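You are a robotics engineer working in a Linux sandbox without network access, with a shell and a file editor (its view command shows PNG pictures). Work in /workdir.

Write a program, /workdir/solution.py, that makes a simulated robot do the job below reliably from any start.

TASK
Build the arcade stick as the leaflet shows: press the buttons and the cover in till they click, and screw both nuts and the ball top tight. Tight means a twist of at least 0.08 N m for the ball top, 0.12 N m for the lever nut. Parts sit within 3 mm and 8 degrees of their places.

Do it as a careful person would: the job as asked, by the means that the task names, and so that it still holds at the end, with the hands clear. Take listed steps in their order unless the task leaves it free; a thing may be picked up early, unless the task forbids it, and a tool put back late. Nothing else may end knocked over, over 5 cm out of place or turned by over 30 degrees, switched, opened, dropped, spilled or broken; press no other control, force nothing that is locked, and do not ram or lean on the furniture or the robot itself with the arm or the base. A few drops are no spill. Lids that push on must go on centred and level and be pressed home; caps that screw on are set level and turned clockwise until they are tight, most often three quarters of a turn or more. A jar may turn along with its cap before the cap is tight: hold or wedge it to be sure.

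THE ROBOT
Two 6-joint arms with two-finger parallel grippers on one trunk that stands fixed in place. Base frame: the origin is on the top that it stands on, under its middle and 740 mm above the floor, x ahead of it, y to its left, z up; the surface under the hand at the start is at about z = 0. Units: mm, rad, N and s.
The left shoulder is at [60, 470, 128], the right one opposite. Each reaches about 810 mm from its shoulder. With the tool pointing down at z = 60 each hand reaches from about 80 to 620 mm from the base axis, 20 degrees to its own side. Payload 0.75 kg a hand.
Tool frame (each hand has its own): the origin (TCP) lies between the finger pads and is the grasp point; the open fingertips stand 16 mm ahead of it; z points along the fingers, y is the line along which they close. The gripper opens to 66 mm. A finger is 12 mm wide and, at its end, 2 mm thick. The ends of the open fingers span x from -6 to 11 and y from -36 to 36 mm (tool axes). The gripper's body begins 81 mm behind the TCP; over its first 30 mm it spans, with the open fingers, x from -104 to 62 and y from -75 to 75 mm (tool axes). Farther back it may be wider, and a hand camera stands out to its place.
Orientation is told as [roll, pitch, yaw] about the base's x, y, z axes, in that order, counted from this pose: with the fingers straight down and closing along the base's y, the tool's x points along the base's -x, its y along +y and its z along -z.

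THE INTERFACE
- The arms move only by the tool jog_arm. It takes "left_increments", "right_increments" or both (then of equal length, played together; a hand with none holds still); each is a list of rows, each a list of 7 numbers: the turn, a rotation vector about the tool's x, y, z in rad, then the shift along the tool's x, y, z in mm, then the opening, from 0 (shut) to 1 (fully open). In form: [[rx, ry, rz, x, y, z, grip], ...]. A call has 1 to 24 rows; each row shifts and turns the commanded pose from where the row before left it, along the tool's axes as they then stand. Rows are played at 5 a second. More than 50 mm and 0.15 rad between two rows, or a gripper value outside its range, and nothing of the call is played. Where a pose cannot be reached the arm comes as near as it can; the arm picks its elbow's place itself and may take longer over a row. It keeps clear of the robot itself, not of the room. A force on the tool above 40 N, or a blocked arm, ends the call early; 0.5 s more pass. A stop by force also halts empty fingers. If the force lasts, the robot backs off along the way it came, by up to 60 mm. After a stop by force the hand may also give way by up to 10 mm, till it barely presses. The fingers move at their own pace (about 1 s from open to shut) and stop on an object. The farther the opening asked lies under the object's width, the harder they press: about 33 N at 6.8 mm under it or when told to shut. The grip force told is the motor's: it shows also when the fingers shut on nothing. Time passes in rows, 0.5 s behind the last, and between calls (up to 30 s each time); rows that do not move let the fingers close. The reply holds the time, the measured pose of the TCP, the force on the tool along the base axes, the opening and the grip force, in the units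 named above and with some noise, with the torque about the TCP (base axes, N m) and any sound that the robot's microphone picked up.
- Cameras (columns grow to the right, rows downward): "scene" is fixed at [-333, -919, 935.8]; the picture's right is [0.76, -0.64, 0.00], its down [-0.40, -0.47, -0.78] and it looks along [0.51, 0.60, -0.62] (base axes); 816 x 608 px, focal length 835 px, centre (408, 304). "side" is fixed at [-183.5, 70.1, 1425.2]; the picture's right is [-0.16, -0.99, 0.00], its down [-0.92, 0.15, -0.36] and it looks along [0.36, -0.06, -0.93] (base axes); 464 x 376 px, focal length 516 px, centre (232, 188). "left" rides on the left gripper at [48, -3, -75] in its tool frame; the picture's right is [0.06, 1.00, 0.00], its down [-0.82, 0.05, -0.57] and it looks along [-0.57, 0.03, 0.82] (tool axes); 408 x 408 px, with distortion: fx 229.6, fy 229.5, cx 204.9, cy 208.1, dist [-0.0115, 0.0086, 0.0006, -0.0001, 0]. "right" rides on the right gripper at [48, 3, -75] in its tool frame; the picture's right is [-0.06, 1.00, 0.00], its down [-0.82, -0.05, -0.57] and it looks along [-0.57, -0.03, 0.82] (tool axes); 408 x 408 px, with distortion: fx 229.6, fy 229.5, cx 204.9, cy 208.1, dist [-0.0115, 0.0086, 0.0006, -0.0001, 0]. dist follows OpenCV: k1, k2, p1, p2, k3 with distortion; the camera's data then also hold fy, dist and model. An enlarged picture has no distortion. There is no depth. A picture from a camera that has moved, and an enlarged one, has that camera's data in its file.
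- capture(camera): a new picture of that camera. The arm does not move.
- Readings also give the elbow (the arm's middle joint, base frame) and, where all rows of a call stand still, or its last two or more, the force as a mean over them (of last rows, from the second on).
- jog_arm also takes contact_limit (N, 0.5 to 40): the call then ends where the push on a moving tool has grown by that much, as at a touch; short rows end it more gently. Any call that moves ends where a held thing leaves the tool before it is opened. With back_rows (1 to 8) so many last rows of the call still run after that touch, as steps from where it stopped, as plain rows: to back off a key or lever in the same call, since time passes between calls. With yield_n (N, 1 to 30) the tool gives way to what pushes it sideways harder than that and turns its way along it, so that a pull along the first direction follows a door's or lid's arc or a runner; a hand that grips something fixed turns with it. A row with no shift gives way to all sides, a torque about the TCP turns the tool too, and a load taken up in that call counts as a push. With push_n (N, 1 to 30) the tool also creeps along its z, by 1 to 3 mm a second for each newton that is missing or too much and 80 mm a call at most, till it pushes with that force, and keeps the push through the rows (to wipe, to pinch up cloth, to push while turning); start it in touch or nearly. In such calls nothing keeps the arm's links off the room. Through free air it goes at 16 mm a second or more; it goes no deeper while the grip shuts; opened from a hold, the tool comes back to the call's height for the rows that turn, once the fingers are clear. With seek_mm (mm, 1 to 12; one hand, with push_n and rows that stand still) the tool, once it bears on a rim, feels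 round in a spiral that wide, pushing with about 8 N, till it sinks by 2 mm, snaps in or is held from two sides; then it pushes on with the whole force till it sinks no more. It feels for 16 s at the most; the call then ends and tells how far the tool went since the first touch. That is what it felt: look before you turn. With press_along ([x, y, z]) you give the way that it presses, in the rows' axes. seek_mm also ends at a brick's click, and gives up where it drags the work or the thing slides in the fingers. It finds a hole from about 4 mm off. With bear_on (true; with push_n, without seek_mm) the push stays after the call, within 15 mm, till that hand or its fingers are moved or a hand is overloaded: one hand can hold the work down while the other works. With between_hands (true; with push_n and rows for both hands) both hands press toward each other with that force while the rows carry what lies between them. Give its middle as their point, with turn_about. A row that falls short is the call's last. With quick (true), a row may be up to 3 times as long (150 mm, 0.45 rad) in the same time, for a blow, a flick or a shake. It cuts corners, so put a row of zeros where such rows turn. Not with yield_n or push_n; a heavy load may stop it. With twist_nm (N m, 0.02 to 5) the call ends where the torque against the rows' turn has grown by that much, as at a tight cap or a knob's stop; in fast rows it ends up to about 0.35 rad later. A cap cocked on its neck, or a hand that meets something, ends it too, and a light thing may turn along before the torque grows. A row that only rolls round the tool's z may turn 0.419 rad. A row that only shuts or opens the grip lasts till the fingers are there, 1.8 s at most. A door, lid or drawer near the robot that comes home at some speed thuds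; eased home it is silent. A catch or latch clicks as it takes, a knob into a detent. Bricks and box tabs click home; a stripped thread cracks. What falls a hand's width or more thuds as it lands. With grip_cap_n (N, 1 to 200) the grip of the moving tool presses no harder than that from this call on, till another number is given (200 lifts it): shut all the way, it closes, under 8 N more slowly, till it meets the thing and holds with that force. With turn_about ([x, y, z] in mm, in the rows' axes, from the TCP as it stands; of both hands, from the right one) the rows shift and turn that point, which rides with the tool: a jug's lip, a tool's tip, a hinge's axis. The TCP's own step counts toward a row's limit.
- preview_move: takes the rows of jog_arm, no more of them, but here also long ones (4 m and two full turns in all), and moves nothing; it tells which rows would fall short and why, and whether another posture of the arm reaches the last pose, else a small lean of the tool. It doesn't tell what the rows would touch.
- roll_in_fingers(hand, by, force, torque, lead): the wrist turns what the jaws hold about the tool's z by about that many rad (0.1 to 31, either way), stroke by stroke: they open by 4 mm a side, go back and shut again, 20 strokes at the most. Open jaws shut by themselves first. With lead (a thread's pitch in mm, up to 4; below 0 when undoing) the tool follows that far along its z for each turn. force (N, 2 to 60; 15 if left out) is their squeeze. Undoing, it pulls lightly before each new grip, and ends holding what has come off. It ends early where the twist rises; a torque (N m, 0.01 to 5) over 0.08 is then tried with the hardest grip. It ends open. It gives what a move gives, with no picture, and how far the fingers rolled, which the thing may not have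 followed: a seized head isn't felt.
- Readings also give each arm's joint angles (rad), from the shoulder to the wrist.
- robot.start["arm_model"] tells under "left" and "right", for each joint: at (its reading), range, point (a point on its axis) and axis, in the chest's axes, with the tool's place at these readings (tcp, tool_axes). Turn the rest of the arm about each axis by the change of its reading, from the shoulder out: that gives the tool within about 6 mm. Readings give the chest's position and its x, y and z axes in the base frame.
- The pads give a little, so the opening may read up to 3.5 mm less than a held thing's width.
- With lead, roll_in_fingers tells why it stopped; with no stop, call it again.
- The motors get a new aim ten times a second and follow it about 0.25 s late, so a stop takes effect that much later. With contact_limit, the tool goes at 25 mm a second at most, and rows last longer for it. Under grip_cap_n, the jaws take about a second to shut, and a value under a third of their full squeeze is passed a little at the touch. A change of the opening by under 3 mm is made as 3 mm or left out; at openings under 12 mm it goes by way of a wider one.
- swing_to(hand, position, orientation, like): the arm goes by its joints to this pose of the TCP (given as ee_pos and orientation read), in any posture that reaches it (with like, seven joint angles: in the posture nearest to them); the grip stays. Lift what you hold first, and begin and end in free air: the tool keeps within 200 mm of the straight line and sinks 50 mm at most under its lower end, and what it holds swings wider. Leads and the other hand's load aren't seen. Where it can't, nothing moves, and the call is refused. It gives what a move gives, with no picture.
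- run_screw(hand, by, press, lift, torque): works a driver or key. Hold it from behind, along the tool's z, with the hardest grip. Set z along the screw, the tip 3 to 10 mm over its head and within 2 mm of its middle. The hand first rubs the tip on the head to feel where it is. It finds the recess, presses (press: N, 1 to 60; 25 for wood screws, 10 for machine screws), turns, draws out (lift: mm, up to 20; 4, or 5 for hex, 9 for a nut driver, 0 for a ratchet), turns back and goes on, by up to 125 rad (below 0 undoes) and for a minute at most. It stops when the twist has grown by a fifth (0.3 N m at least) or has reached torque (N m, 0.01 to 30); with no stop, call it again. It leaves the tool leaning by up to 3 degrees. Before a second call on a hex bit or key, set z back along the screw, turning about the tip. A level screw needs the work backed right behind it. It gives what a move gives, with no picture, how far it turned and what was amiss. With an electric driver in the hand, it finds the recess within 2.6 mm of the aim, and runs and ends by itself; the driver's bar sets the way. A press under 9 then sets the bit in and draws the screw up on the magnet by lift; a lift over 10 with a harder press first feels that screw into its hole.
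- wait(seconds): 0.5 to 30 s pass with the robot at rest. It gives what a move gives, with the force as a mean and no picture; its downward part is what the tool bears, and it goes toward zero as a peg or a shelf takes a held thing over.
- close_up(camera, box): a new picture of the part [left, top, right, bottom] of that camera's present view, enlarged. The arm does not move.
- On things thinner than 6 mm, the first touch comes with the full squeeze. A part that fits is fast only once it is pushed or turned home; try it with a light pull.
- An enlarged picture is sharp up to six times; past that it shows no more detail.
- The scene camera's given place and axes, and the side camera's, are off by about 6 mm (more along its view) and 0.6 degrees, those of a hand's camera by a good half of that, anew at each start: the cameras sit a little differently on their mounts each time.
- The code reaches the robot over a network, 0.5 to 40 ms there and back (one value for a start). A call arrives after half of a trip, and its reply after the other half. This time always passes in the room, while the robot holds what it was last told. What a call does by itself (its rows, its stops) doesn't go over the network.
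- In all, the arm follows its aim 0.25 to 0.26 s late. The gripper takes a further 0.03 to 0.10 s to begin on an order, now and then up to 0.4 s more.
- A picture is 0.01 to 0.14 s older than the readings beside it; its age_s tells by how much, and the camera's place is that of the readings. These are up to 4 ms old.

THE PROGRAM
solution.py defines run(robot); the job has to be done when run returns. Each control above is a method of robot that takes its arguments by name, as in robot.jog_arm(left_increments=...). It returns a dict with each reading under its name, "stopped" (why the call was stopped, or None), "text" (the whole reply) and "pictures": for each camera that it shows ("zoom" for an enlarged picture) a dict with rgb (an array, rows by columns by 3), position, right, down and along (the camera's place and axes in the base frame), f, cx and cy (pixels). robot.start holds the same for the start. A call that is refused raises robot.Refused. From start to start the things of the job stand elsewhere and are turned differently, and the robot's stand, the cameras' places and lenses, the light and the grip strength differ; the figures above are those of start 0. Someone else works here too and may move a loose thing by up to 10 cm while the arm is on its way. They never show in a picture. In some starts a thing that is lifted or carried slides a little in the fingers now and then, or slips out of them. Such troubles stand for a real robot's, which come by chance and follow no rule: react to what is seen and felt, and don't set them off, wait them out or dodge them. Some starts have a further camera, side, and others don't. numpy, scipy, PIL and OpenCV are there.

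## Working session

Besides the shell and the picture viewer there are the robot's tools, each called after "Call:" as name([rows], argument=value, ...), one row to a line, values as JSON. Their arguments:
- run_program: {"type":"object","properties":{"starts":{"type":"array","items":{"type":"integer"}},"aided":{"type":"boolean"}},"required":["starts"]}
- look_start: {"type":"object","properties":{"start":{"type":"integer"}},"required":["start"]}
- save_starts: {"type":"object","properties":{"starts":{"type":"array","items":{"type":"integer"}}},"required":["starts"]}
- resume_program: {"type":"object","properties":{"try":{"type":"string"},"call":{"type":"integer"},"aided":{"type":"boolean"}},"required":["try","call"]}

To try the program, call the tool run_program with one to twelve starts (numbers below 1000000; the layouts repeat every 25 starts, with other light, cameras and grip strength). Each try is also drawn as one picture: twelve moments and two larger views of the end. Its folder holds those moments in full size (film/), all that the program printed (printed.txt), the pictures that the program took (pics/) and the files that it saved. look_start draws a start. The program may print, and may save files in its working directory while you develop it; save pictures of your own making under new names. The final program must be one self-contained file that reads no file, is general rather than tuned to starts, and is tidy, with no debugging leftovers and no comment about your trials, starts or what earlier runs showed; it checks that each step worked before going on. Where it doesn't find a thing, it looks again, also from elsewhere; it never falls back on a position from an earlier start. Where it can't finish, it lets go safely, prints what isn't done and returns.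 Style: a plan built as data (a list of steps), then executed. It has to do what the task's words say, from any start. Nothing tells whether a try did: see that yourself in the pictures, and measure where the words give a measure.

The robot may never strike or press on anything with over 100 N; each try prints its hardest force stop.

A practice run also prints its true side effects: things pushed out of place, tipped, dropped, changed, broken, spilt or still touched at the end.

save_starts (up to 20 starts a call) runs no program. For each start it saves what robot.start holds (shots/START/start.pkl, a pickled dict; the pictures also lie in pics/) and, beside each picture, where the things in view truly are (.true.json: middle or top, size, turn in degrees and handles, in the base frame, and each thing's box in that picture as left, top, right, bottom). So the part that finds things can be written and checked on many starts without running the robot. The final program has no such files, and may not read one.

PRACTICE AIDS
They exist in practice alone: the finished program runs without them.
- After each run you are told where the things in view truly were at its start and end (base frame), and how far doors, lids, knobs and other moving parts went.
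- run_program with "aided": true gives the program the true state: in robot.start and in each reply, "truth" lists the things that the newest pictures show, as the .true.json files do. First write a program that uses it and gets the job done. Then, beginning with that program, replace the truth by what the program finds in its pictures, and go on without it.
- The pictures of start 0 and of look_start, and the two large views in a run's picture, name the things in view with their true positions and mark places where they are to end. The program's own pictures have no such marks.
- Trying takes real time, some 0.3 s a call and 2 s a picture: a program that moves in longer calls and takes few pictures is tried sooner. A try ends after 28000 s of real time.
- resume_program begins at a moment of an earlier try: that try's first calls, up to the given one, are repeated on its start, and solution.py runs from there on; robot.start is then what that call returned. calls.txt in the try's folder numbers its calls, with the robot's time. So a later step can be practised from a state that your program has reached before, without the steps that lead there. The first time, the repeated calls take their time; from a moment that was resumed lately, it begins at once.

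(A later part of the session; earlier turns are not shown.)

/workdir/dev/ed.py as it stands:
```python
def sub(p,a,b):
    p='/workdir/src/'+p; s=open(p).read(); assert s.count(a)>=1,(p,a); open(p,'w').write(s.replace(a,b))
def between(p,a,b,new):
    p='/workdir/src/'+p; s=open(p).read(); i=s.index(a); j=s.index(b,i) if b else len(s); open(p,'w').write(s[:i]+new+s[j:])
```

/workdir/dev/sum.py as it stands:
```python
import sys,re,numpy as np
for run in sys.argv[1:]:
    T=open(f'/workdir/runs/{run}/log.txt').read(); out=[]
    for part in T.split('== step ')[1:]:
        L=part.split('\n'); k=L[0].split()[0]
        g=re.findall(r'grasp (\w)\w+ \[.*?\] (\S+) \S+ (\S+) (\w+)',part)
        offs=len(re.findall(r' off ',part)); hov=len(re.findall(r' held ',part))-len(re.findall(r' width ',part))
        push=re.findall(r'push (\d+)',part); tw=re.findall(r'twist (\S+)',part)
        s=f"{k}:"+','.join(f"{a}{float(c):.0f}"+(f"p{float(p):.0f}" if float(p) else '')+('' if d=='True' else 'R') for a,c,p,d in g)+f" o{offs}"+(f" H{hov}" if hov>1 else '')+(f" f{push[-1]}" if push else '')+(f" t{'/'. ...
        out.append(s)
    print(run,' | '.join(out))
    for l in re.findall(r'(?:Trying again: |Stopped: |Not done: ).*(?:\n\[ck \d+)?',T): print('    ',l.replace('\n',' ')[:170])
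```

Call:
run_program(starts=[53,54,56,58,59,61,62,64])

```text
start 53: the program ran to its end; ended at 1325 s after 806 calls; force stops 1, the hardest at 40 N; side effects: none; picture: runs/036_start53/film.png
truly, at the start (base frame, mm): arcade stick case middle [260.0, -22.0, 29.0], turned -87.0 degrees; lever unit middle [217.0, 442.0, 35.0], turned -90.0 degrees; shaft sleeve middle [521.0, 398.0, 16.0], turned -179.0 degrees; dust disc middle [288.0, 358.0, 9.0], turned 95.0 degrees; encoder board middle [290.0, 232.0, 11.0], turned -90.0 degrees; large push button middle [284.0, -310.0, 17.0], turned -90.0 degrees; large push button middle [417.0, -106.0, 13.0], turned 114.0 degrees; large push button middle [63.0, -324.0, 13.0], turned -21.0 degrees; large push button middle [506.0, -398.0, 13.0], turned 151.0 degrees; large push button middle [247.0, -466.0, 13.0], turned 43.0 degrees; large push button middle [346.0, -310.0, 17.0], turned -90.0 degrees; large push button middle [381.0, -458.0, 13.0], turned -21.0 degrees; large push button middle [422.0, -168.0, 13.0], turned 18.0 degrees; small push button middle [236.0, -343.0, 17.0], turned -146.0 degrees; small push button middle [284.0, -248.0, 17.0], turned -90.0 degrees; small push button middle [415.0, -276.0, 17.0], turned 89.0 degrees
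truly, at the end (base frame, mm): arcade stick case middle [259.0, -19.0, 29.0], turned -87.0 degrees; lever unit middle [227.0, 73.0, 58.0], turned 93.0 degrees; shaft sleeve middle [228.0, 72.0, 68.0], turned -97.0 degrees; dust disc middle [228.0, 72.0, 57.0], turned -141.0 degrees; encoder board middle [316.0, 67.0, 34.0], turned -87.0 degrees; large push button middle [241.0, -13.0, 46.0], turned 33.0 degrees; large push button middle [200.0, -16.0, 46.0], turned -124.0 degrees; large push button middle [215.0, -56.0, 46.0], turned 86.0 degrees; large push button middle [256.0, -54.0, 46.0], turned 63.0 degrees; large push button middle [217.0, -97.0, 46.0], turned -88.0 degrees; large push button middle [258.0, -95.0, 46.0], turned 168.0 degrees; large push button middle [253.0, -136.0, 46.0], turned -94.0 degrees; large push button middle [212.0, -138.0, 46.0], turned 154.0 degrees; small push button middle [327.0, -132.0, 46.0], turned 126.0 degrees; small push button middle [322.0, -50.0, 46.0], turned -147.0 degrees; small push button middle [325.0, -91.0, 46.0], turned -3.0 degrees
83 map off: {}
175 Trying again: the white button has moved
526 Trying again: the left hand stopped in row 6 (left hand): the force on the tool passed its limit at 40 N (the readings are from after the stop); the c
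806 The arcade stick is built.

start 54: the program ran to its end; ended at 1335 s after 818 calls; force stops 0; side effects: none; picture: runs/036_start54/film.png
truly, at the start (base frame, mm): arcade stick case middle [275.0, -15.0, 29.0], turned -90.0 degrees; lever unit middle [320.0, 357.0, 39.0], turned -18.0 degrees; shaft sleeve middle [564.0, 297.0, 16.0], turned 68.0 degrees; dust disc middle [320.0, 474.0, 5.0], turned 58.0 degrees; encoder board middle [301.0, 242.0, 11.0], turned -90.0 degrees; large push button middle [284.0, -310.0, 17.0], turned -90.0 degrees; large push button middle [420.0, -61.0, 13.0], turned 34.0 degrees; large push button middle [416.0, -265.0, 17.0], turned -54.0 degrees; large push button middle [390.0, -396.0, 17.0], turned -179.0 degrees; large push button middle [107.0, -114.0, 13.0], turned -42.0 degrees; large push button middle [346.0, -310.0, 17.0], turned -90.0 degrees; large push button middle [506.0, -328.0, 13.0], turned 133.0 degrees; large push button middle [229.0, -472.0, 13.0], turned -149.0 degrees; small push button middle [227.0, -383.0, 17.0], turned 155.0 degrees; small push button middle [284.0, -248.0, 17.0], turned -90.0 degrees; small push button middle [412.0, -467.0, 13.0], turned -5.0 degrees
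truly, at the end (base frame, mm): arcade stick case middle [278.0, -15.0, 29.0], turned -91.0 degrees; lever unit middle [253.0, 77.0, 58.0], turned 89.0 degrees; shaft sleeve middle [253.0, 77.0, 68.0], turned 108.0 degrees; dust disc middle [253.0, 76.0, 57.0], turned 146.0 degrees; encoder board middle [341.0, 66.0, 34.0], turned -91.0 degrees; large push button middle [261.0, -9.0, 46.0], turned 30.0 degrees; large push button middle [220.0, -8.0, 46.0], turned 153.0 degrees; large push button middle [272.0, -50.0, 46.0], turned 171.0 degrees; large push button middle [231.0, -50.0, 46.0], turned -76.0 degrees; large push button middle [231.0, -91.0, 46.0], turned 85.0 degrees; large push button middle [272.0, -91.0, 46.0], turned 166.0 degrees; large push button middle [223.0, -131.0, 46.0], turned -1.0 degrees; large push button middle [264.0, -132.0, 46.0], turned 135.0 degrees; small push button middle [338.0, -133.0, 46.0], turned 37.0 degrees; small push button middle [339.0, -92.0, 46.0], turned -166.0 degrees; small push button middle [339.0, -51.0, 46.0], turned -20.0 degrees
83 map off: {}
304 Trying again: the fingers do not get round the yellow button
818 The arcade stick is built.

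start 56: the program ran to its end; ended at 208 s after 128 calls; force stops 0; side effects: none; picture: runs/036_start56/film.png
truly, at the start (base frame, mm): arcade stick case middle [268.0, -15.0, 29.0], turned -89.0 degrees; lever unit middle [542.0, 278.0, 35.0], turned 99.0 degrees; shaft sleeve middle [156.0, 286.0, 16.0], turned 171.0 degrees; dust disc middle [372.0, 276.0, 9.0], turned 135.0 degrees; encoder board middle [250.0, 364.0, 11.0], turned 179.0 degrees; large push button middle [284.0, -310.0, 17.0], turned -90.0 degrees; large push button middle [414.0, -456.0, 13.0], turned 3.0 degrees; large push button middle [207.0, -326.0, 17.0], turned -59.0 degrees; large push button middle [98.0, -81.0, 13.0], turned -150.0 degrees; large push button middle [548.0, -265.0, 13.0], turned 70.0 degrees; large push button middle [346.0, -310.0, 17.0], turned -90.0 degrees; large push button middle [354.0, -385.0, 17.0], turned -22.0 degrees; large push button middle [55.0, -316.0, 13.0], turned -160.0 degrees; small push button middle [219.0, -460.0, 13.0], turned -159.0 degrees; small push button middle [284.0, -248.0, 17.0], turned -90.0 degrees; small push button middle [311.0, -467.0, 13.0], turned 26.0 degrees
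truly, at the end (base frame, mm): arcade stick case middle [268.0, -15.0, 29.0], turned -89.0 degrees; lever unit middle [542.0, 278.0, 35.0], turned 99.0 degrees; shaft sleeve middle [156.0, 286.0, 16.0], turned 171.0 degrees; dust disc middle [372.0, 276.0, 9.0], turned 135.0 degrees; encoder board middle [330.0, 67.0, 34.0], turned -90.0 degrees; large push button middle [284.0, -310.0, 17.0], turned -90.0 degrees; large push button middle [414.0, -456.0, 13.0], turned 3.0 degrees; large push button middle [207.0, -326.0, 17.0], turned -59.0 degrees; large push button middle [98.0, -81.0, 13.0], turned -150.0 degrees; large push button middle [548.0, -265.0, 13.0], turned 70.0 degrees; large push button middle [346.0, -310.0, 17.0], turned -90.0 degrees; large push button middle [354.0, -385.0, 17.0], turned -22.0 degrees; large push button middle [55.0, -316.0, 13.0], turned -160.0 degrees; small push button middle [219.0, -460.0, 13.0], turned -159.0 degrees; small push button middle [284.0, -248.0, 17.0], turned -90.0 degrees; small push button middle [311.0, -467.0, 13.0], turned 26.0 degrees
83 map off: {}
116 Trying again: the left hand stopped in row 17 (left hand): the held thing left the tool; the commanded pose is now the measured one
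120 Trying again: no cover is within reach
121 Trying again: no cover is within reach
122 Trying again: no cover is within reach
123 Trying again: no cover is within reach
124 Trying again: no cover is within reach
125 Trying again: no cover is within reach
126 Trying again: no cover is within reach
127 Stopped: the cover could not be fitted
128 Not done: cover, white button, white button, white button, red button, red button, yellow button, yellow button, green button, green button, blue butt

start 58: the program ran to its end; ended at 406 s after 258 calls; force stops 0; side effects: none; picture: runs/036_start58/film.png
truly, at the start (base frame, mm): arcade stick case middle [275.0, -15.0, 29.0], turned -90.0 degrees; lever unit middle [256.0, 363.0, 39.0], turned 66.0 degrees; shaft sleeve middle [155.0, 129.0, 16.0], turned 144.0 degrees; dust disc middle [559.0, 264.0, 5.0], turned -99.0 degrees; encoder board middle [364.0, 291.0, 11.0], turned -58.0 degrees; large push button middle [284.0, -310.0, 17.0], turned -90.0 degrees; large push button middle [423.0, 41.0, 13.0], turned 85.0 degrees; large push button middle [120.0, -296.0, 13.0], turned 50.0 degrees; large push button middle [524.0, -326.0, 13.0], turned 153.0 degrees; large push button middle [430.0, -281.0, 17.0], turned -168.0 degrees; large push button middle [346.0, -310.0, 17.0], turned -90.0 degrees; large push button middle [421.0, -389.0, 17.0], turned -32.0 degrees; large push button middle [254.0, -359.0, 17.0], turned -16.0 degrees; small push button middle [149.0, -199.0, 13.0], turned -162.0 degrees; small push button middle [284.0, -248.0, 17.0], turned -90.0 degrees; small push button middle [220.0, -436.0, 13.0], turned -90.0 degrees
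truly, at the end (base frame, mm): arcade stick case middle [275.0, -15.0, 29.0], turned -90.0 degrees; lever unit middle [256.0, 363.0, 39.0], turned 66.0 degrees; shaft sleeve middle [155.0, 129.0, 16.0], turned 144.0 degrees; dust disc middle [559.0, 264.0, 5.0], turned -99.0 degrees; encoder board middle [337.0, 67.0, 34.0], turned -90.0 degrees; large push button middle [284.0, -310.0, 17.0], turned -90.0 degrees; large push button middle [423.0, 41.0, 13.0], turned 85.0 degrees; large push button middle [120.0, -296.0, 13.0], turned 50.0 degrees; large push button middle [524.0, -326.0, 13.0], turned 153.0 degrees; large push button middle [430.0, -281.0, 17.0], turned -168.0 degrees; large push button middle [346.0, -310.0, 17.0], turned -90.0 degrees; large push button middle [421.0, -389.0, 17.0], turned -32.0 degrees; large push button middle [254.0, -359.0, 17.0], turned -16.0 degrees; small push button middle [337.0, -91.0, 46.0], turned 151.0 degrees; small push button middle [337.0, -50.0, 46.0], turned -150.0 degrees; small push button middle [220.0, -436.0, 13.0], turned -90.0 degrees
83 map off: {}
210 Trying again: the fingers do not get round the white button
221 Trying again: the fingers do not get round the white button
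224 Trying again: the right hand did not get where it was sent
234 Trying again: the fingers do not get round the white button
237 Trying again: the right hand did not get where it was sent
247 Trying again: the fingers do not get round the white button
251 Trying again: the right hand did not get where it was sent
254 Trying again: the right hand did not get where it was sent
256 Stopped: the white button could not be fitted
258 Not done: white button, red button, red button, yellow button, yellow button, green button, green button, blue button, blue button, lever unit, nut, n

start 59: the program ran to its end; ended at 36 s after 24 calls; force stops 0; side effects: none; picture: runs/036_start59/film.png
truly, at the start (base frame, mm): arcade stick case middle [271.0, -4.0, 29.0], turned -90.0 degrees; lever unit middle [257.0, 348.0, 39.0], turned -90.0 degrees; shaft sleeve middle [437.0, 256.0, 20.0], turned -36.0 degrees; dust disc middle [624.0, 289.0, 5.0], turned -1.0 degrees; encoder board middle [27.0, 212.0, 7.0], turned 53.0 degrees; large push button middle [284.0, -310.0, 17.0], turned -90.0 degrees; large push button middle [497.0, -341.0, 13.0], turned 107.0 degrees; large push button middle [373.0, -483.0, 13.0], turned 125.0 degrees; large push button middle [413.0, 56.0, 13.0], turned 118.0 degrees; large push button middle [422.0, -331.0, 17.0], turned 20.0 degrees; large push button middle [346.0, -310.0, 17.0], turned -90.0 degrees; large push button middle [318.0, -356.0, 17.0], turned -92.0 degrees; large push button middle [415.0, -390.0, 17.0], turned -177.0 degrees; small push button middle [104.0, -126.0, 13.0], turned -1.0 degrees; small push button middle [284.0, -248.0, 17.0], turned -90.0 degrees; small push button middle [421.0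, -138.0, 13.0], turned -122.0 degrees
truly, at the end (base frame, mm): arcade stick case middle [271.0, -4.0, 29.0], turned -90.0 degrees; lever unit middle [257.0, 348.0, 39.0], turned -90.0 degrees; shaft sleeve middle [437.0, 256.0, 20.0], turned -36.0 degrees; encoder board middle [27.0, 212.0, 7.0], turned 53.0 degrees; large push button middle [284.0, -310.0, 17.0], turned -90.0 degrees; large push button middle [497.0, -341.0, 13.0], turned 107.0 degrees; large push button middle [373.0, -483.0, 13.0], turned 125.0 degrees; large push button middle [413.0, 56.0, 13.0], turned 118.0 degrees; large push button middle [422.0, -331.0, 17.0], turned 20.0 degrees; large push button middle [346.0, -310.0, 17.0], turned -90.0 degrees; large push button middle [318.0, -356.0, 17.0], turned -92.0 degrees; large push button middle [415.0, -390.0, 17.0], turned -177.0 degrees; small push button middle [104.0, -126.0, 13.0], turned -1.0 degrees; small push button middle [284.0, -248.0, 17.0], turned -90.0 degrees; small push button middle [421.0, -138.0, 13.0], turned -122.0 degrees; bay cover middle [274.0, 235.0, 9.0], turned -134.0 degrees
 Stopped: the left camera does not find the case
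 Not done: encoder board, cover, white button, white button, white button, red button, red button, yellow button, yellow button, green button, green bu

start 61: the program ran to its end; ended at 2362 s after 1505 calls; force stops 0; side effects: none; picture: runs/036_start61/film.png
truly, at the start (base frame, mm): arcade stick case middle [275.0, 35.0, 29.0], turned -90.0 degrees; lever unit middle [232.0, 393.0, 39.0], turned 169.0 degrees; shaft sleeve middle [515.0, 292.0, 16.0], turned 86.0 degrees; dust disc middle [145.0, 342.0, 5.0], turned 90.0 degrees; encoder board middle [272.0, 278.0, 11.0], turned -34.0 degrees; large push button middle [284.0, -260.0, 17.0], turned -90.0 degrees; large push button middle [487.0, -242.0, 13.0], turned 22.0 degrees; large push button middle [396.0, -418.0, 13.0], turned -115.0 degrees; large push button middle [409.0, -305.0, 17.0], turned 45.0 degrees; large push button middle [138.0, -50.0, 13.0], turned 70.0 degrees; large push button middle [346.0, -260.0, 17.0], turned -90.0 degrees; large push button middle [480.0, -308.0, 13.0], turned -84.0 degrees; large push button middle [57.0, -248.0, 13.0], turned -9.0 degrees; small push button middle [416.0, -54.0, 13.0], turned -81.0 degrees; small push button middle [284.0, -198.0, 17.0], turned -90.0 degrees; small push button middle [268.0, -306.0, 17.0], turned -1.0 degrees
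truly, at the end (base frame, mm): arcade stick case middle [275.0, 35.0, 29.0], turned -90.0 degrees; lever unit middle [249.0, 127.0, 58.0], turned -90.0 degrees; shaft sleeve middle [515.0, 292.0, 16.0], turned 86.0 degrees; dust disc middle [145.0, 342.0, 5.0], turned 90.0 degrees; encoder board middle [336.0, 118.0, 34.0], turned 90.0 degrees; large push button middle [258.0, 41.0, 46.0], turned 15.0 degrees; large push button middle [217.0, 41.0, 46.0], turned 97.0 degrees; large push button middle [270.0, 0.0, 46.0], turned 153.0 degrees; large push button middle [229.0, 0.0, 46.0], turned -150.0 degrees; large push button middle [270.0, -41.0, 46.0], turned -7.0 degrees; large push button middle [229.0, -41.0, 46.0], turned 105.0 degrees; large push button middle [263.0, -82.0, 46.0], turned -162.0 degrees; large push button middle [222.0, -82.0, 46.0], turned 127.0 degrees; small push button middle [337.0, -82.0, 46.0], turned 51.0 degrees; small push button middle [337.0, 0.0, 46.0], turned -150.0 degrees; small push button middle [337.0, -41.0, 46.0], turned -76.0 degrees
83 map off: {}
603 Trying again: the nut is not between the fingers
770 Trying again: the nut does not go onto its seat
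887 Trying again: the nut does not go onto its seat
1008 Trying again: the nut does not go onto its seat
1133 Trying again: the nut does not go onto its seat
1252 Trying again: the nut does not go onto its seat
1367 Trying again: the nut does not go onto its seat
1498 Trying again: the nut does not go onto its seat
1499 Stopped: the nut could not be fitted
1505 Not done: nut, sleeve, dust disc, ball top

start 62: the program ran to its end; ended at 35 s after 24 calls; force stops 0; side effects: none; picture: runs/036_start62/film.png
truly, at the start (base frame, mm): arcade stick case middle [290.0, -26.0, 29.0], turned -91.0 degrees; lever unit middle [374.0, 452.0, 35.0], turned 171.0 degrees; shaft sleeve middle [43.0, 243.0, 16.0], turned 82.0 degrees; dust disc middle [436.0, 41.0, 5.0], turned -3.0 degrees; encoder board middle [305.0, 219.0, 11.0], turned 96.0 degrees; large push button middle [277.0, -305.0, 17.0], turned -93.0 degrees; large push button middle [347.0, -226.0, 17.0], turned -90.0 degrees; large push button middle [400.0, -318.0, 17.0], turned 162.0 degrees; large push button middle [422.0, -377.0, 17.0], turned -136.0 degrees; large push button middle [555.0, -306.0, 13.0], turned 98.0 degrees; large push button middle [339.0, -308.0, 17.0], turned -93.0 degrees; large push button middle [463.0, -285.0, 13.0], turned -93.0 degrees; large push button middle [236.0, -354.0, 17.0], turned 114.0 degrees; small push button middle [128.0, -89.0, 13.0], turned 83.0 degrees; small push button middle [280.0, -243.0, 17.0], turned -93.0 degrees; small push button middle [352.0, -398.0, 17.0], turned 42.0 degrees
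truly, at the end (base frame, mm): arcade stick case middle [290.0, -26.0, 29.0], turned -91.0 degrees; lever unit middle [374.0, 452.0, 35.0], turned 171.0 degrees; shaft sleeve middle [43.0, 243.0, 16.0], turned 82.0 degrees; dust disc middle [436.0, 41.0, 5.0], turned -3.0 degrees; encoder board middle [305.0, 219.0, 11.0], turned 96.0 degrees; large push button middle [277.0, -305.0, 17.0], turned -93.0 degrees; large push button middle [347.0, -226.0, 17.0], turned -90.0 degrees; large push button middle [400.0, -318.0, 17.0], turned 162.0 degrees; large push button middle [422.0, -377.0, 17.0], turned -136.0 degrees; large push button middle [555.0, -306.0, 13.0], turned 98.0 degrees; large push button middle [339.0, -308.0, 17.0], turned -93.0 degrees; large push button middle [463.0, -285.0, 13.0], turned -93.0 degrees; large push button middle [236.0, -354.0, 17.0], turned 114.0 degrees; small push button middle [128.0, -89.0, 13.0], turned 83.0 degrees; small push button middle [280.0, -243.0, 17.0], turned -93.0 degrees; small push button middle [352.0, -398.0, 17.0], turned 42.0 degrees
 Stopped: the left camera does not find the case
 Not done: encoder board, cover, white button, white button, white button, red button, red button, yellow button, yellow button, green button, green bu

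start 64: the program ran to its end; ended at 159 s after 99 calls; force stops 0; side effects: none; picture: runs/036_start64/film.png
truly, at the start (base frame, mm): arcade stick case middle [252.0, 1.0, 29.0], turned -94.0 degrees; lever unit middle [217.0, 354.0, 39.0], turned -171.0 degrees; shaft sleeve middle [484.0, 369.0, 16.0], turned -73.0 degrees; dust disc middle [314.0, 196.0, 9.0], turned -168.0 degrees; encoder board middle [566.0, 297.0, 7.0], turned -142.0 degrees; large push button middle [284.0, -310.0, 17.0], turned -90.0 degrees; large push button middle [426.0, -317.0, 17.0], turned 60.0 degrees; large push button middle [98.0, -291.0, 13.0], turned -37.0 degrees; large push button middle [503.0, -344.0, 13.0], turned -144.0 degrees; large push button middle [209.0, -322.0, 17.0], turned 82.0 degrees; large push button middle [346.0, -310.0, 17.0], turned -90.0 degrees; large push button middle [156.0, -313.0, 13.0], turned -1.0 degrees; large push button middle [272.0, -453.0, 13.0], turned 145.0 degrees; small push button middle [89.0, -135.0, 13.0], turned 156.0 degrees; small push button middle [284.0, -248.0, 17.0], turned -90.0 degrees; small push button middle [422.0, -137.0, 13.0], turned 31.0 degrees
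truly, at the end (base frame, mm): arcade stick case middle [252.0, 1.0, 29.0], turned -94.0 degrees; lever unit middle [217.0, 354.0, 39.0], turned -171.0 degrees; shaft sleeve middle [484.0, 369.0, 16.0], turned -73.0 degrees; dust disc middle [314.0, 196.0, 9.0], turned -168.0 degrees; encoder board middle [643.0, 253.0, 7.0], turned -143.0 degrees; large push button middle [284.0, -310.0, 17.0], turned -90.0 degrees; large push button middle [426.0, -317.0, 17.0], turned 60.0 degrees; large push button middle [98.0, -291.0, 13.0], turned -37.0 degrees; large push button middle [503.0, -344.0, 13.0], turned -144.0 degrees; large push button middle [209.0, -322.0, 17.0], turned 82.0 degrees; large push button middle [346.0, -310.0, 17.0], turned -90.0 degrees; large push button middle [156.0, -313.0, 13.0], turned -1.0 degrees; large push button middle [272.0, -453.0, 13.0], turned 145.0 degrees; small push button middle [89.0, -135.0, 13.0], turned 156.0 degrees; small push button middle [284.0, -248.0, 17.0], turned -90.0 degrees; small push button middle [422.0, -137.0, 13.0], turned 31.0 degrees
83 map off: {}
90 Trying again: the encoder board has moved
91 Trying again: no encoder board is within reach
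92 Trying again: no encoder board is within reach
93 Trying again: no encoder board is within reach
94 Trying again: no encoder board is within reach
95 Trying again: no encoder board is within reach
96 Trying again: no encoder board is within reach
97 Trying again: no encoder board is within reach
98 Stopped: the encoder board could not be fitted
99 Not done: encoder board, cover, white button, white button, white button, red button, red button, yellow button, yellow button, green button, green bu
```

```bash
cd /workdir; python3 dev/sum.py 036_start53 036_start54 036_start56 036_start58 036_start61 036_start64 | cut -c1-420; for s in 53 54 56 58 59 61 62 64; do echo $s $(stat -c %y runs/036_start$s/trace.txt | cut -c12-19) $(awk -F'[[+s]' '{a+=$2+$3} END{print a}' runs/036_start$s/trace.txt); done; cut -c1-200 runs/036_start59/trace.txt
```

```text
036_start53 0:l1 o3 | 1:l1 o1 | 2:r1 o5 f15 | 3:r1,r1 o2 f15 | 4:r4p12 o5 f15 | 5:r1 o2 f15 | 6:r1 o1 f15 | 7:r1 o1 f21 | 8:r6p22 o4 f9 | 9:r1 o3 f15 | 10:r1 o2 f15 | 11:r1 o4 | 12:r1 o2 f15 | 13:l1 o3 | 14:l1 o4 H2 t0.24/0.26 | 15:l1 o2 t0.22/0.28 | 16:l1 o1 | 17:l1 o7 H3 | 18:l1 o2 t0.18/0.23
     Trying again: the white button has moved [ck 175
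     Trying again: the left hand stopped in row 6 (left hand): the force on the tool passed its limit at 40 N (the readings are from after the stop); the commanded pose is now
036_start54 0:l1 o1 | 1:l2 o4 f9 | 2:r1 o1 f15 | 3:r1 o1 f15 | 4:r4p12 o5 f15 | 5:r1 o3 H2 f15 | 6:r1 o3 f15 | 7:r1,r1 o4 f21 | 8:r2 o4 f15 | 9:r1 o5 f15 | 10:r1 o2 f21 | 11:r1 o2 f9 | 12:r1 o5 f9 | 13:l1 o1 | 14:l1 o4 t0.23/0.29 | 15:l1 o1 t0.04/0.27 | 16:l1 o2 | 17:l1 o9 H2 | 18:l1 o3 t0.15/0.3
     Trying again: the fingers do not get round the yellow button [ck 304
036_start56 0:l1 o2 | 1:l2 o0
     Trying again: the left hand stopped in row 17 (left hand): the held thing left the tool; the commanded pose is now the measured one [ck 116
     Trying again: no cover is within reach [ck 120
     Trying again: no cover is within reach [ck 121
     Trying again: no cover is within reach [ck 122
     Trying again: no cover is within reach [ck 123
     Trying again: no cover is within reach [ck 124
     Trying again: no cover is within reach [ck 125
     Trying again: no cover is within reach [ck 126
     Stopped: the cover could not be fitted
     Not done: cover, white button, white button, white button, red button, red button, yellow button, yellow button, green button, green button, blue button, blue button, lev
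036_start58 0:l1 o2 | 1:l1 o4 f15 | 2:r1 o3 f9 | 3:r1 o3 f15 | 4:r2,r3,r8,r8,r10,r10,r10,r10 o0
     Trying again: the fingers do not get round the white button [ck 210
     Trying again: the fingers do not get round the white button [ck 221
     Trying again: the right hand did not get where it was sent [ck 224
     Trying again: the fingers do not get round the white button [ck 234
     Trying again: the right hand did not get where it was sent [ck 237
     Trying again: the fingers do not get round the white button [ck 247
     Trying again: the right hand did not get where it was sent [ck 251
     Trying again: the right hand did not get where it was sent [ck 254
     Stopped: the white button could not be fitted
     Not done: white button, red button, red button, yellow button, yellow button, green button, green button, blue button, blue button, lever unit, nut, nut, sleeve, dust dis
036_start61 0:l1 o3 | 1:l4p12 o1 f9 | 2:r1 o1 f15 | 3:r1 o5 f15 | 4:r1 o1 f21 | 5:r1 o5 f21 | 6:r2 o1 f9 | 7:r1 o4 f9 | 8:r1 o2 f9 | 9:l1 o5 f15 | 10:r1 o5 f21 | 11:r1 o1 f9 | 12:r4p12 o2 f21 | 13:l4p12 o3 | 14:l1 o1 t0.14/0.25 | 15:l8,l9p32 o162 H57
     Trying again: the nut is not between the fingers [ck 603
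     Trying again: the nut does not go onto its seat [ck 770
     Trying again: the nut does not go onto its seat [ck 887
     Trying again: the nut does not go onto its seat [ck 1008
     Trying again: the nut does not go onto its seat [ck 1133
     Trying again: the nut does not go onto its seat [ck 1252
     Trying again: the nut does not go onto its seat [ck 1367
     Trying again: the nut does not go onto its seat [ck 1498
     Stopped: the nut could not be fitted
     Not done: nut, sleeve, dust disc, ball top
036_start64 0:l2 o0
     Trying again: the encoder board has moved [ck 90
     Trying again: no encoder board is within reach [ck 91
     Trying again: no encoder board is within reach [ck 92
     Trying again: no encoder board is within reach [ck 93
     Trying again: no encoder board is within reach [ck 94
     Trying again: no encoder board is within reach [ck 95
     Trying again: no encoder board is within reach [ck 96
     Trying again: no encoder board is within reach [ck 97
     Stopped: the encoder board could not be fitted
     Not done: encoder board, cover, white button, white button, white button, red button, red button, yellow button, yellow button, green button, green button, blue button, b
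53 23:56:51 1882.3
54 23:57:09 1917.1
56 23:30:01 291.1
58 23:34:07 520.1
59 23:25:44 36.4
61 00:27:31 3734.9
62 23:26:02 35.7
64 23:29:14 227.4
[0.0+0.5s c=None] 1 capture {'camera': 'left'}
[0.1+0.7s c=None] 2 capture {'camera': 'right'}
[0.1+0.7s c=1.0] 3 swing_to right rows=0 p=[279.5, -79.7, 283.9] F=[0.7, 2.1, -0.3] w=66.0 g=0.1 stop=None []
[0.0+2.4s c=4.1] 4 jog_arm right rows=13 p=[329.8, -399.2, 241.3] F=[4.2, 2.2, 2.1] w=66.0 g=0.1 stop=None ["right joints allow a turn about the tool's z of: [2.793, -3.316]"]
[0.0+0.5s c=4.8] 5 swing_to left rows=0 p=[383.1, 242.8, 230.9] F=[-0.8, 0.1, -0.7] w=66.0 g=0.0 stop=None []
[0.0+1.9s c=7.4] 6 jog_arm left rows=10 p=[268.2, 29.2, 260.3] F=[-3.2, 6.4, -4.4] w=66.0 g=0.0 stop=None ["left joints allow a turn about the tool's z of: [4.189, -1.92]"]
[0.0+0.9s c=None] 7 capture {'camera': 'left'}
[0.8+2.6s c=10.9] 8 jog_arm left rows=11 p=[271.7, -10.7, 195.3] F=[-1.5, 3.5, -0.2] w=66.0 g=0.0 stop=None ["left joints allow a turn about the tool's z of: [4.887, -1.047]"]
[0.0+0.6s c=None] 9 capture {'camera': 'left'}
[0.3+2.3s c=14.2] 10 jog_arm left rows=12 p=[312.8, 81.5, 143.8] F=[3.2, -6.2, 1.1] w=66.0 g=0.1 stop=None ["left joints allow a turn about the tool's z of: [4.014, -2.094]"]
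[0.0+0.6s c=None] 11 capture {'camera': 'left'}
[0.2+1.7s c=16.9] 12 jog_arm left rows=10 p=[182.9, 133.4, 244.6] F=[0.6, -2.6, 2.2] w=66.0 g=0.0 stop=None ["left joints allow a turn about the tool's z of: [3.491, -2.443]"]
[0.0+0.4s c=None] 13 capture {'camera': 'left'}
[0.7+3.1s c=21.3] 14 jog_arm left rows=18 p=[285.0, 182.5, 252.2] F=[0.0, -0.5, 1.9] w=66.0 g=0.0 stop=None ["left joints allow a turn about the tool's z of: [1.92, -4.189]"]
[0.0+0.9s c=None] 15 capture {'camera': 'left'}
[0.3+1.8s c=23.9] 16 jog_arm left rows=9 p=[322.2, 96.9, 224.3] F=[-3.5, 3.3, -2.2] w=66.0 g=0.0 stop=None ["left joints allow a turn about the tool's z of: [1.571, -4.538]"]
[0.0+0.6s c=None] 17 capture {'camera': 'left'}
[0.6+1.9s c=26.5] 18 jog_arm left rows=9 p=[256.8, -10.5, 201.8] F=[-3.3, 7.5, -3.5] w=66.0 g=0.0 stop=None ["left joints allow a turn about the tool's z of: [1.745, -4.189]"]
[0.0+0.9s c=None] 19 capture {'camera': 'left'}
[0.4+2.5s c=30.1] 20 jog_arm left rows=14 p=[294.9, -25.4, 160.7] F=[-2.2, 4.8, -1.3] w=66.0 g=0.1 stop=None ["left joints allow a turn about the tool's z of: [2.967, -3.142]"]
[0.0+0.7s c=None] 21 capture {'camera': 'left'}
[0.3+1.6s c=32.7] 22 jog_arm left rows=9 p=[256.5, 33.3, 171.6] F=[3.7, -7.4, 1.1] w=66.0 g=0.0 stop=None ["left joints allow a turn about the tool's z of: [2.618, -3.491]"]
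[0.0+0.4s c=None] 23 capture {'camera': 'left'}
[0.3+2.1s c=36.3] 24 jog_arm left rows=14 p=[317.4, 390.8, 241.7] F=[3.4, -0.3, 2.0] w=66.0 g=0.1 stop=None ["left joints allow a turn about the tool's z of: [3.316, -2.793]"]
```

```bash
cd /workdir && wc -l src/*.py && ls runs | tail -20
```

```text
  206 src/a_geometry.py
  196 src/b_vision.py
  253 src/c_parts.py
  430 src/d_hand.py
  155 src/e_room.py
  139 src/f_bench.py
  206 src/g_skills.py
  213 src/h_fit.py
  105 src/i_job.py
 1903 total
025_start0
026_start0
027_start0
028_start0
029_start0
030_start0
031_start0
032_start0
033_start0
034_start2
035_start60
035_start65
036_start53
036_start54
036_start56
036_start58
036_start59
036_start61
036_start62
036_start64
```

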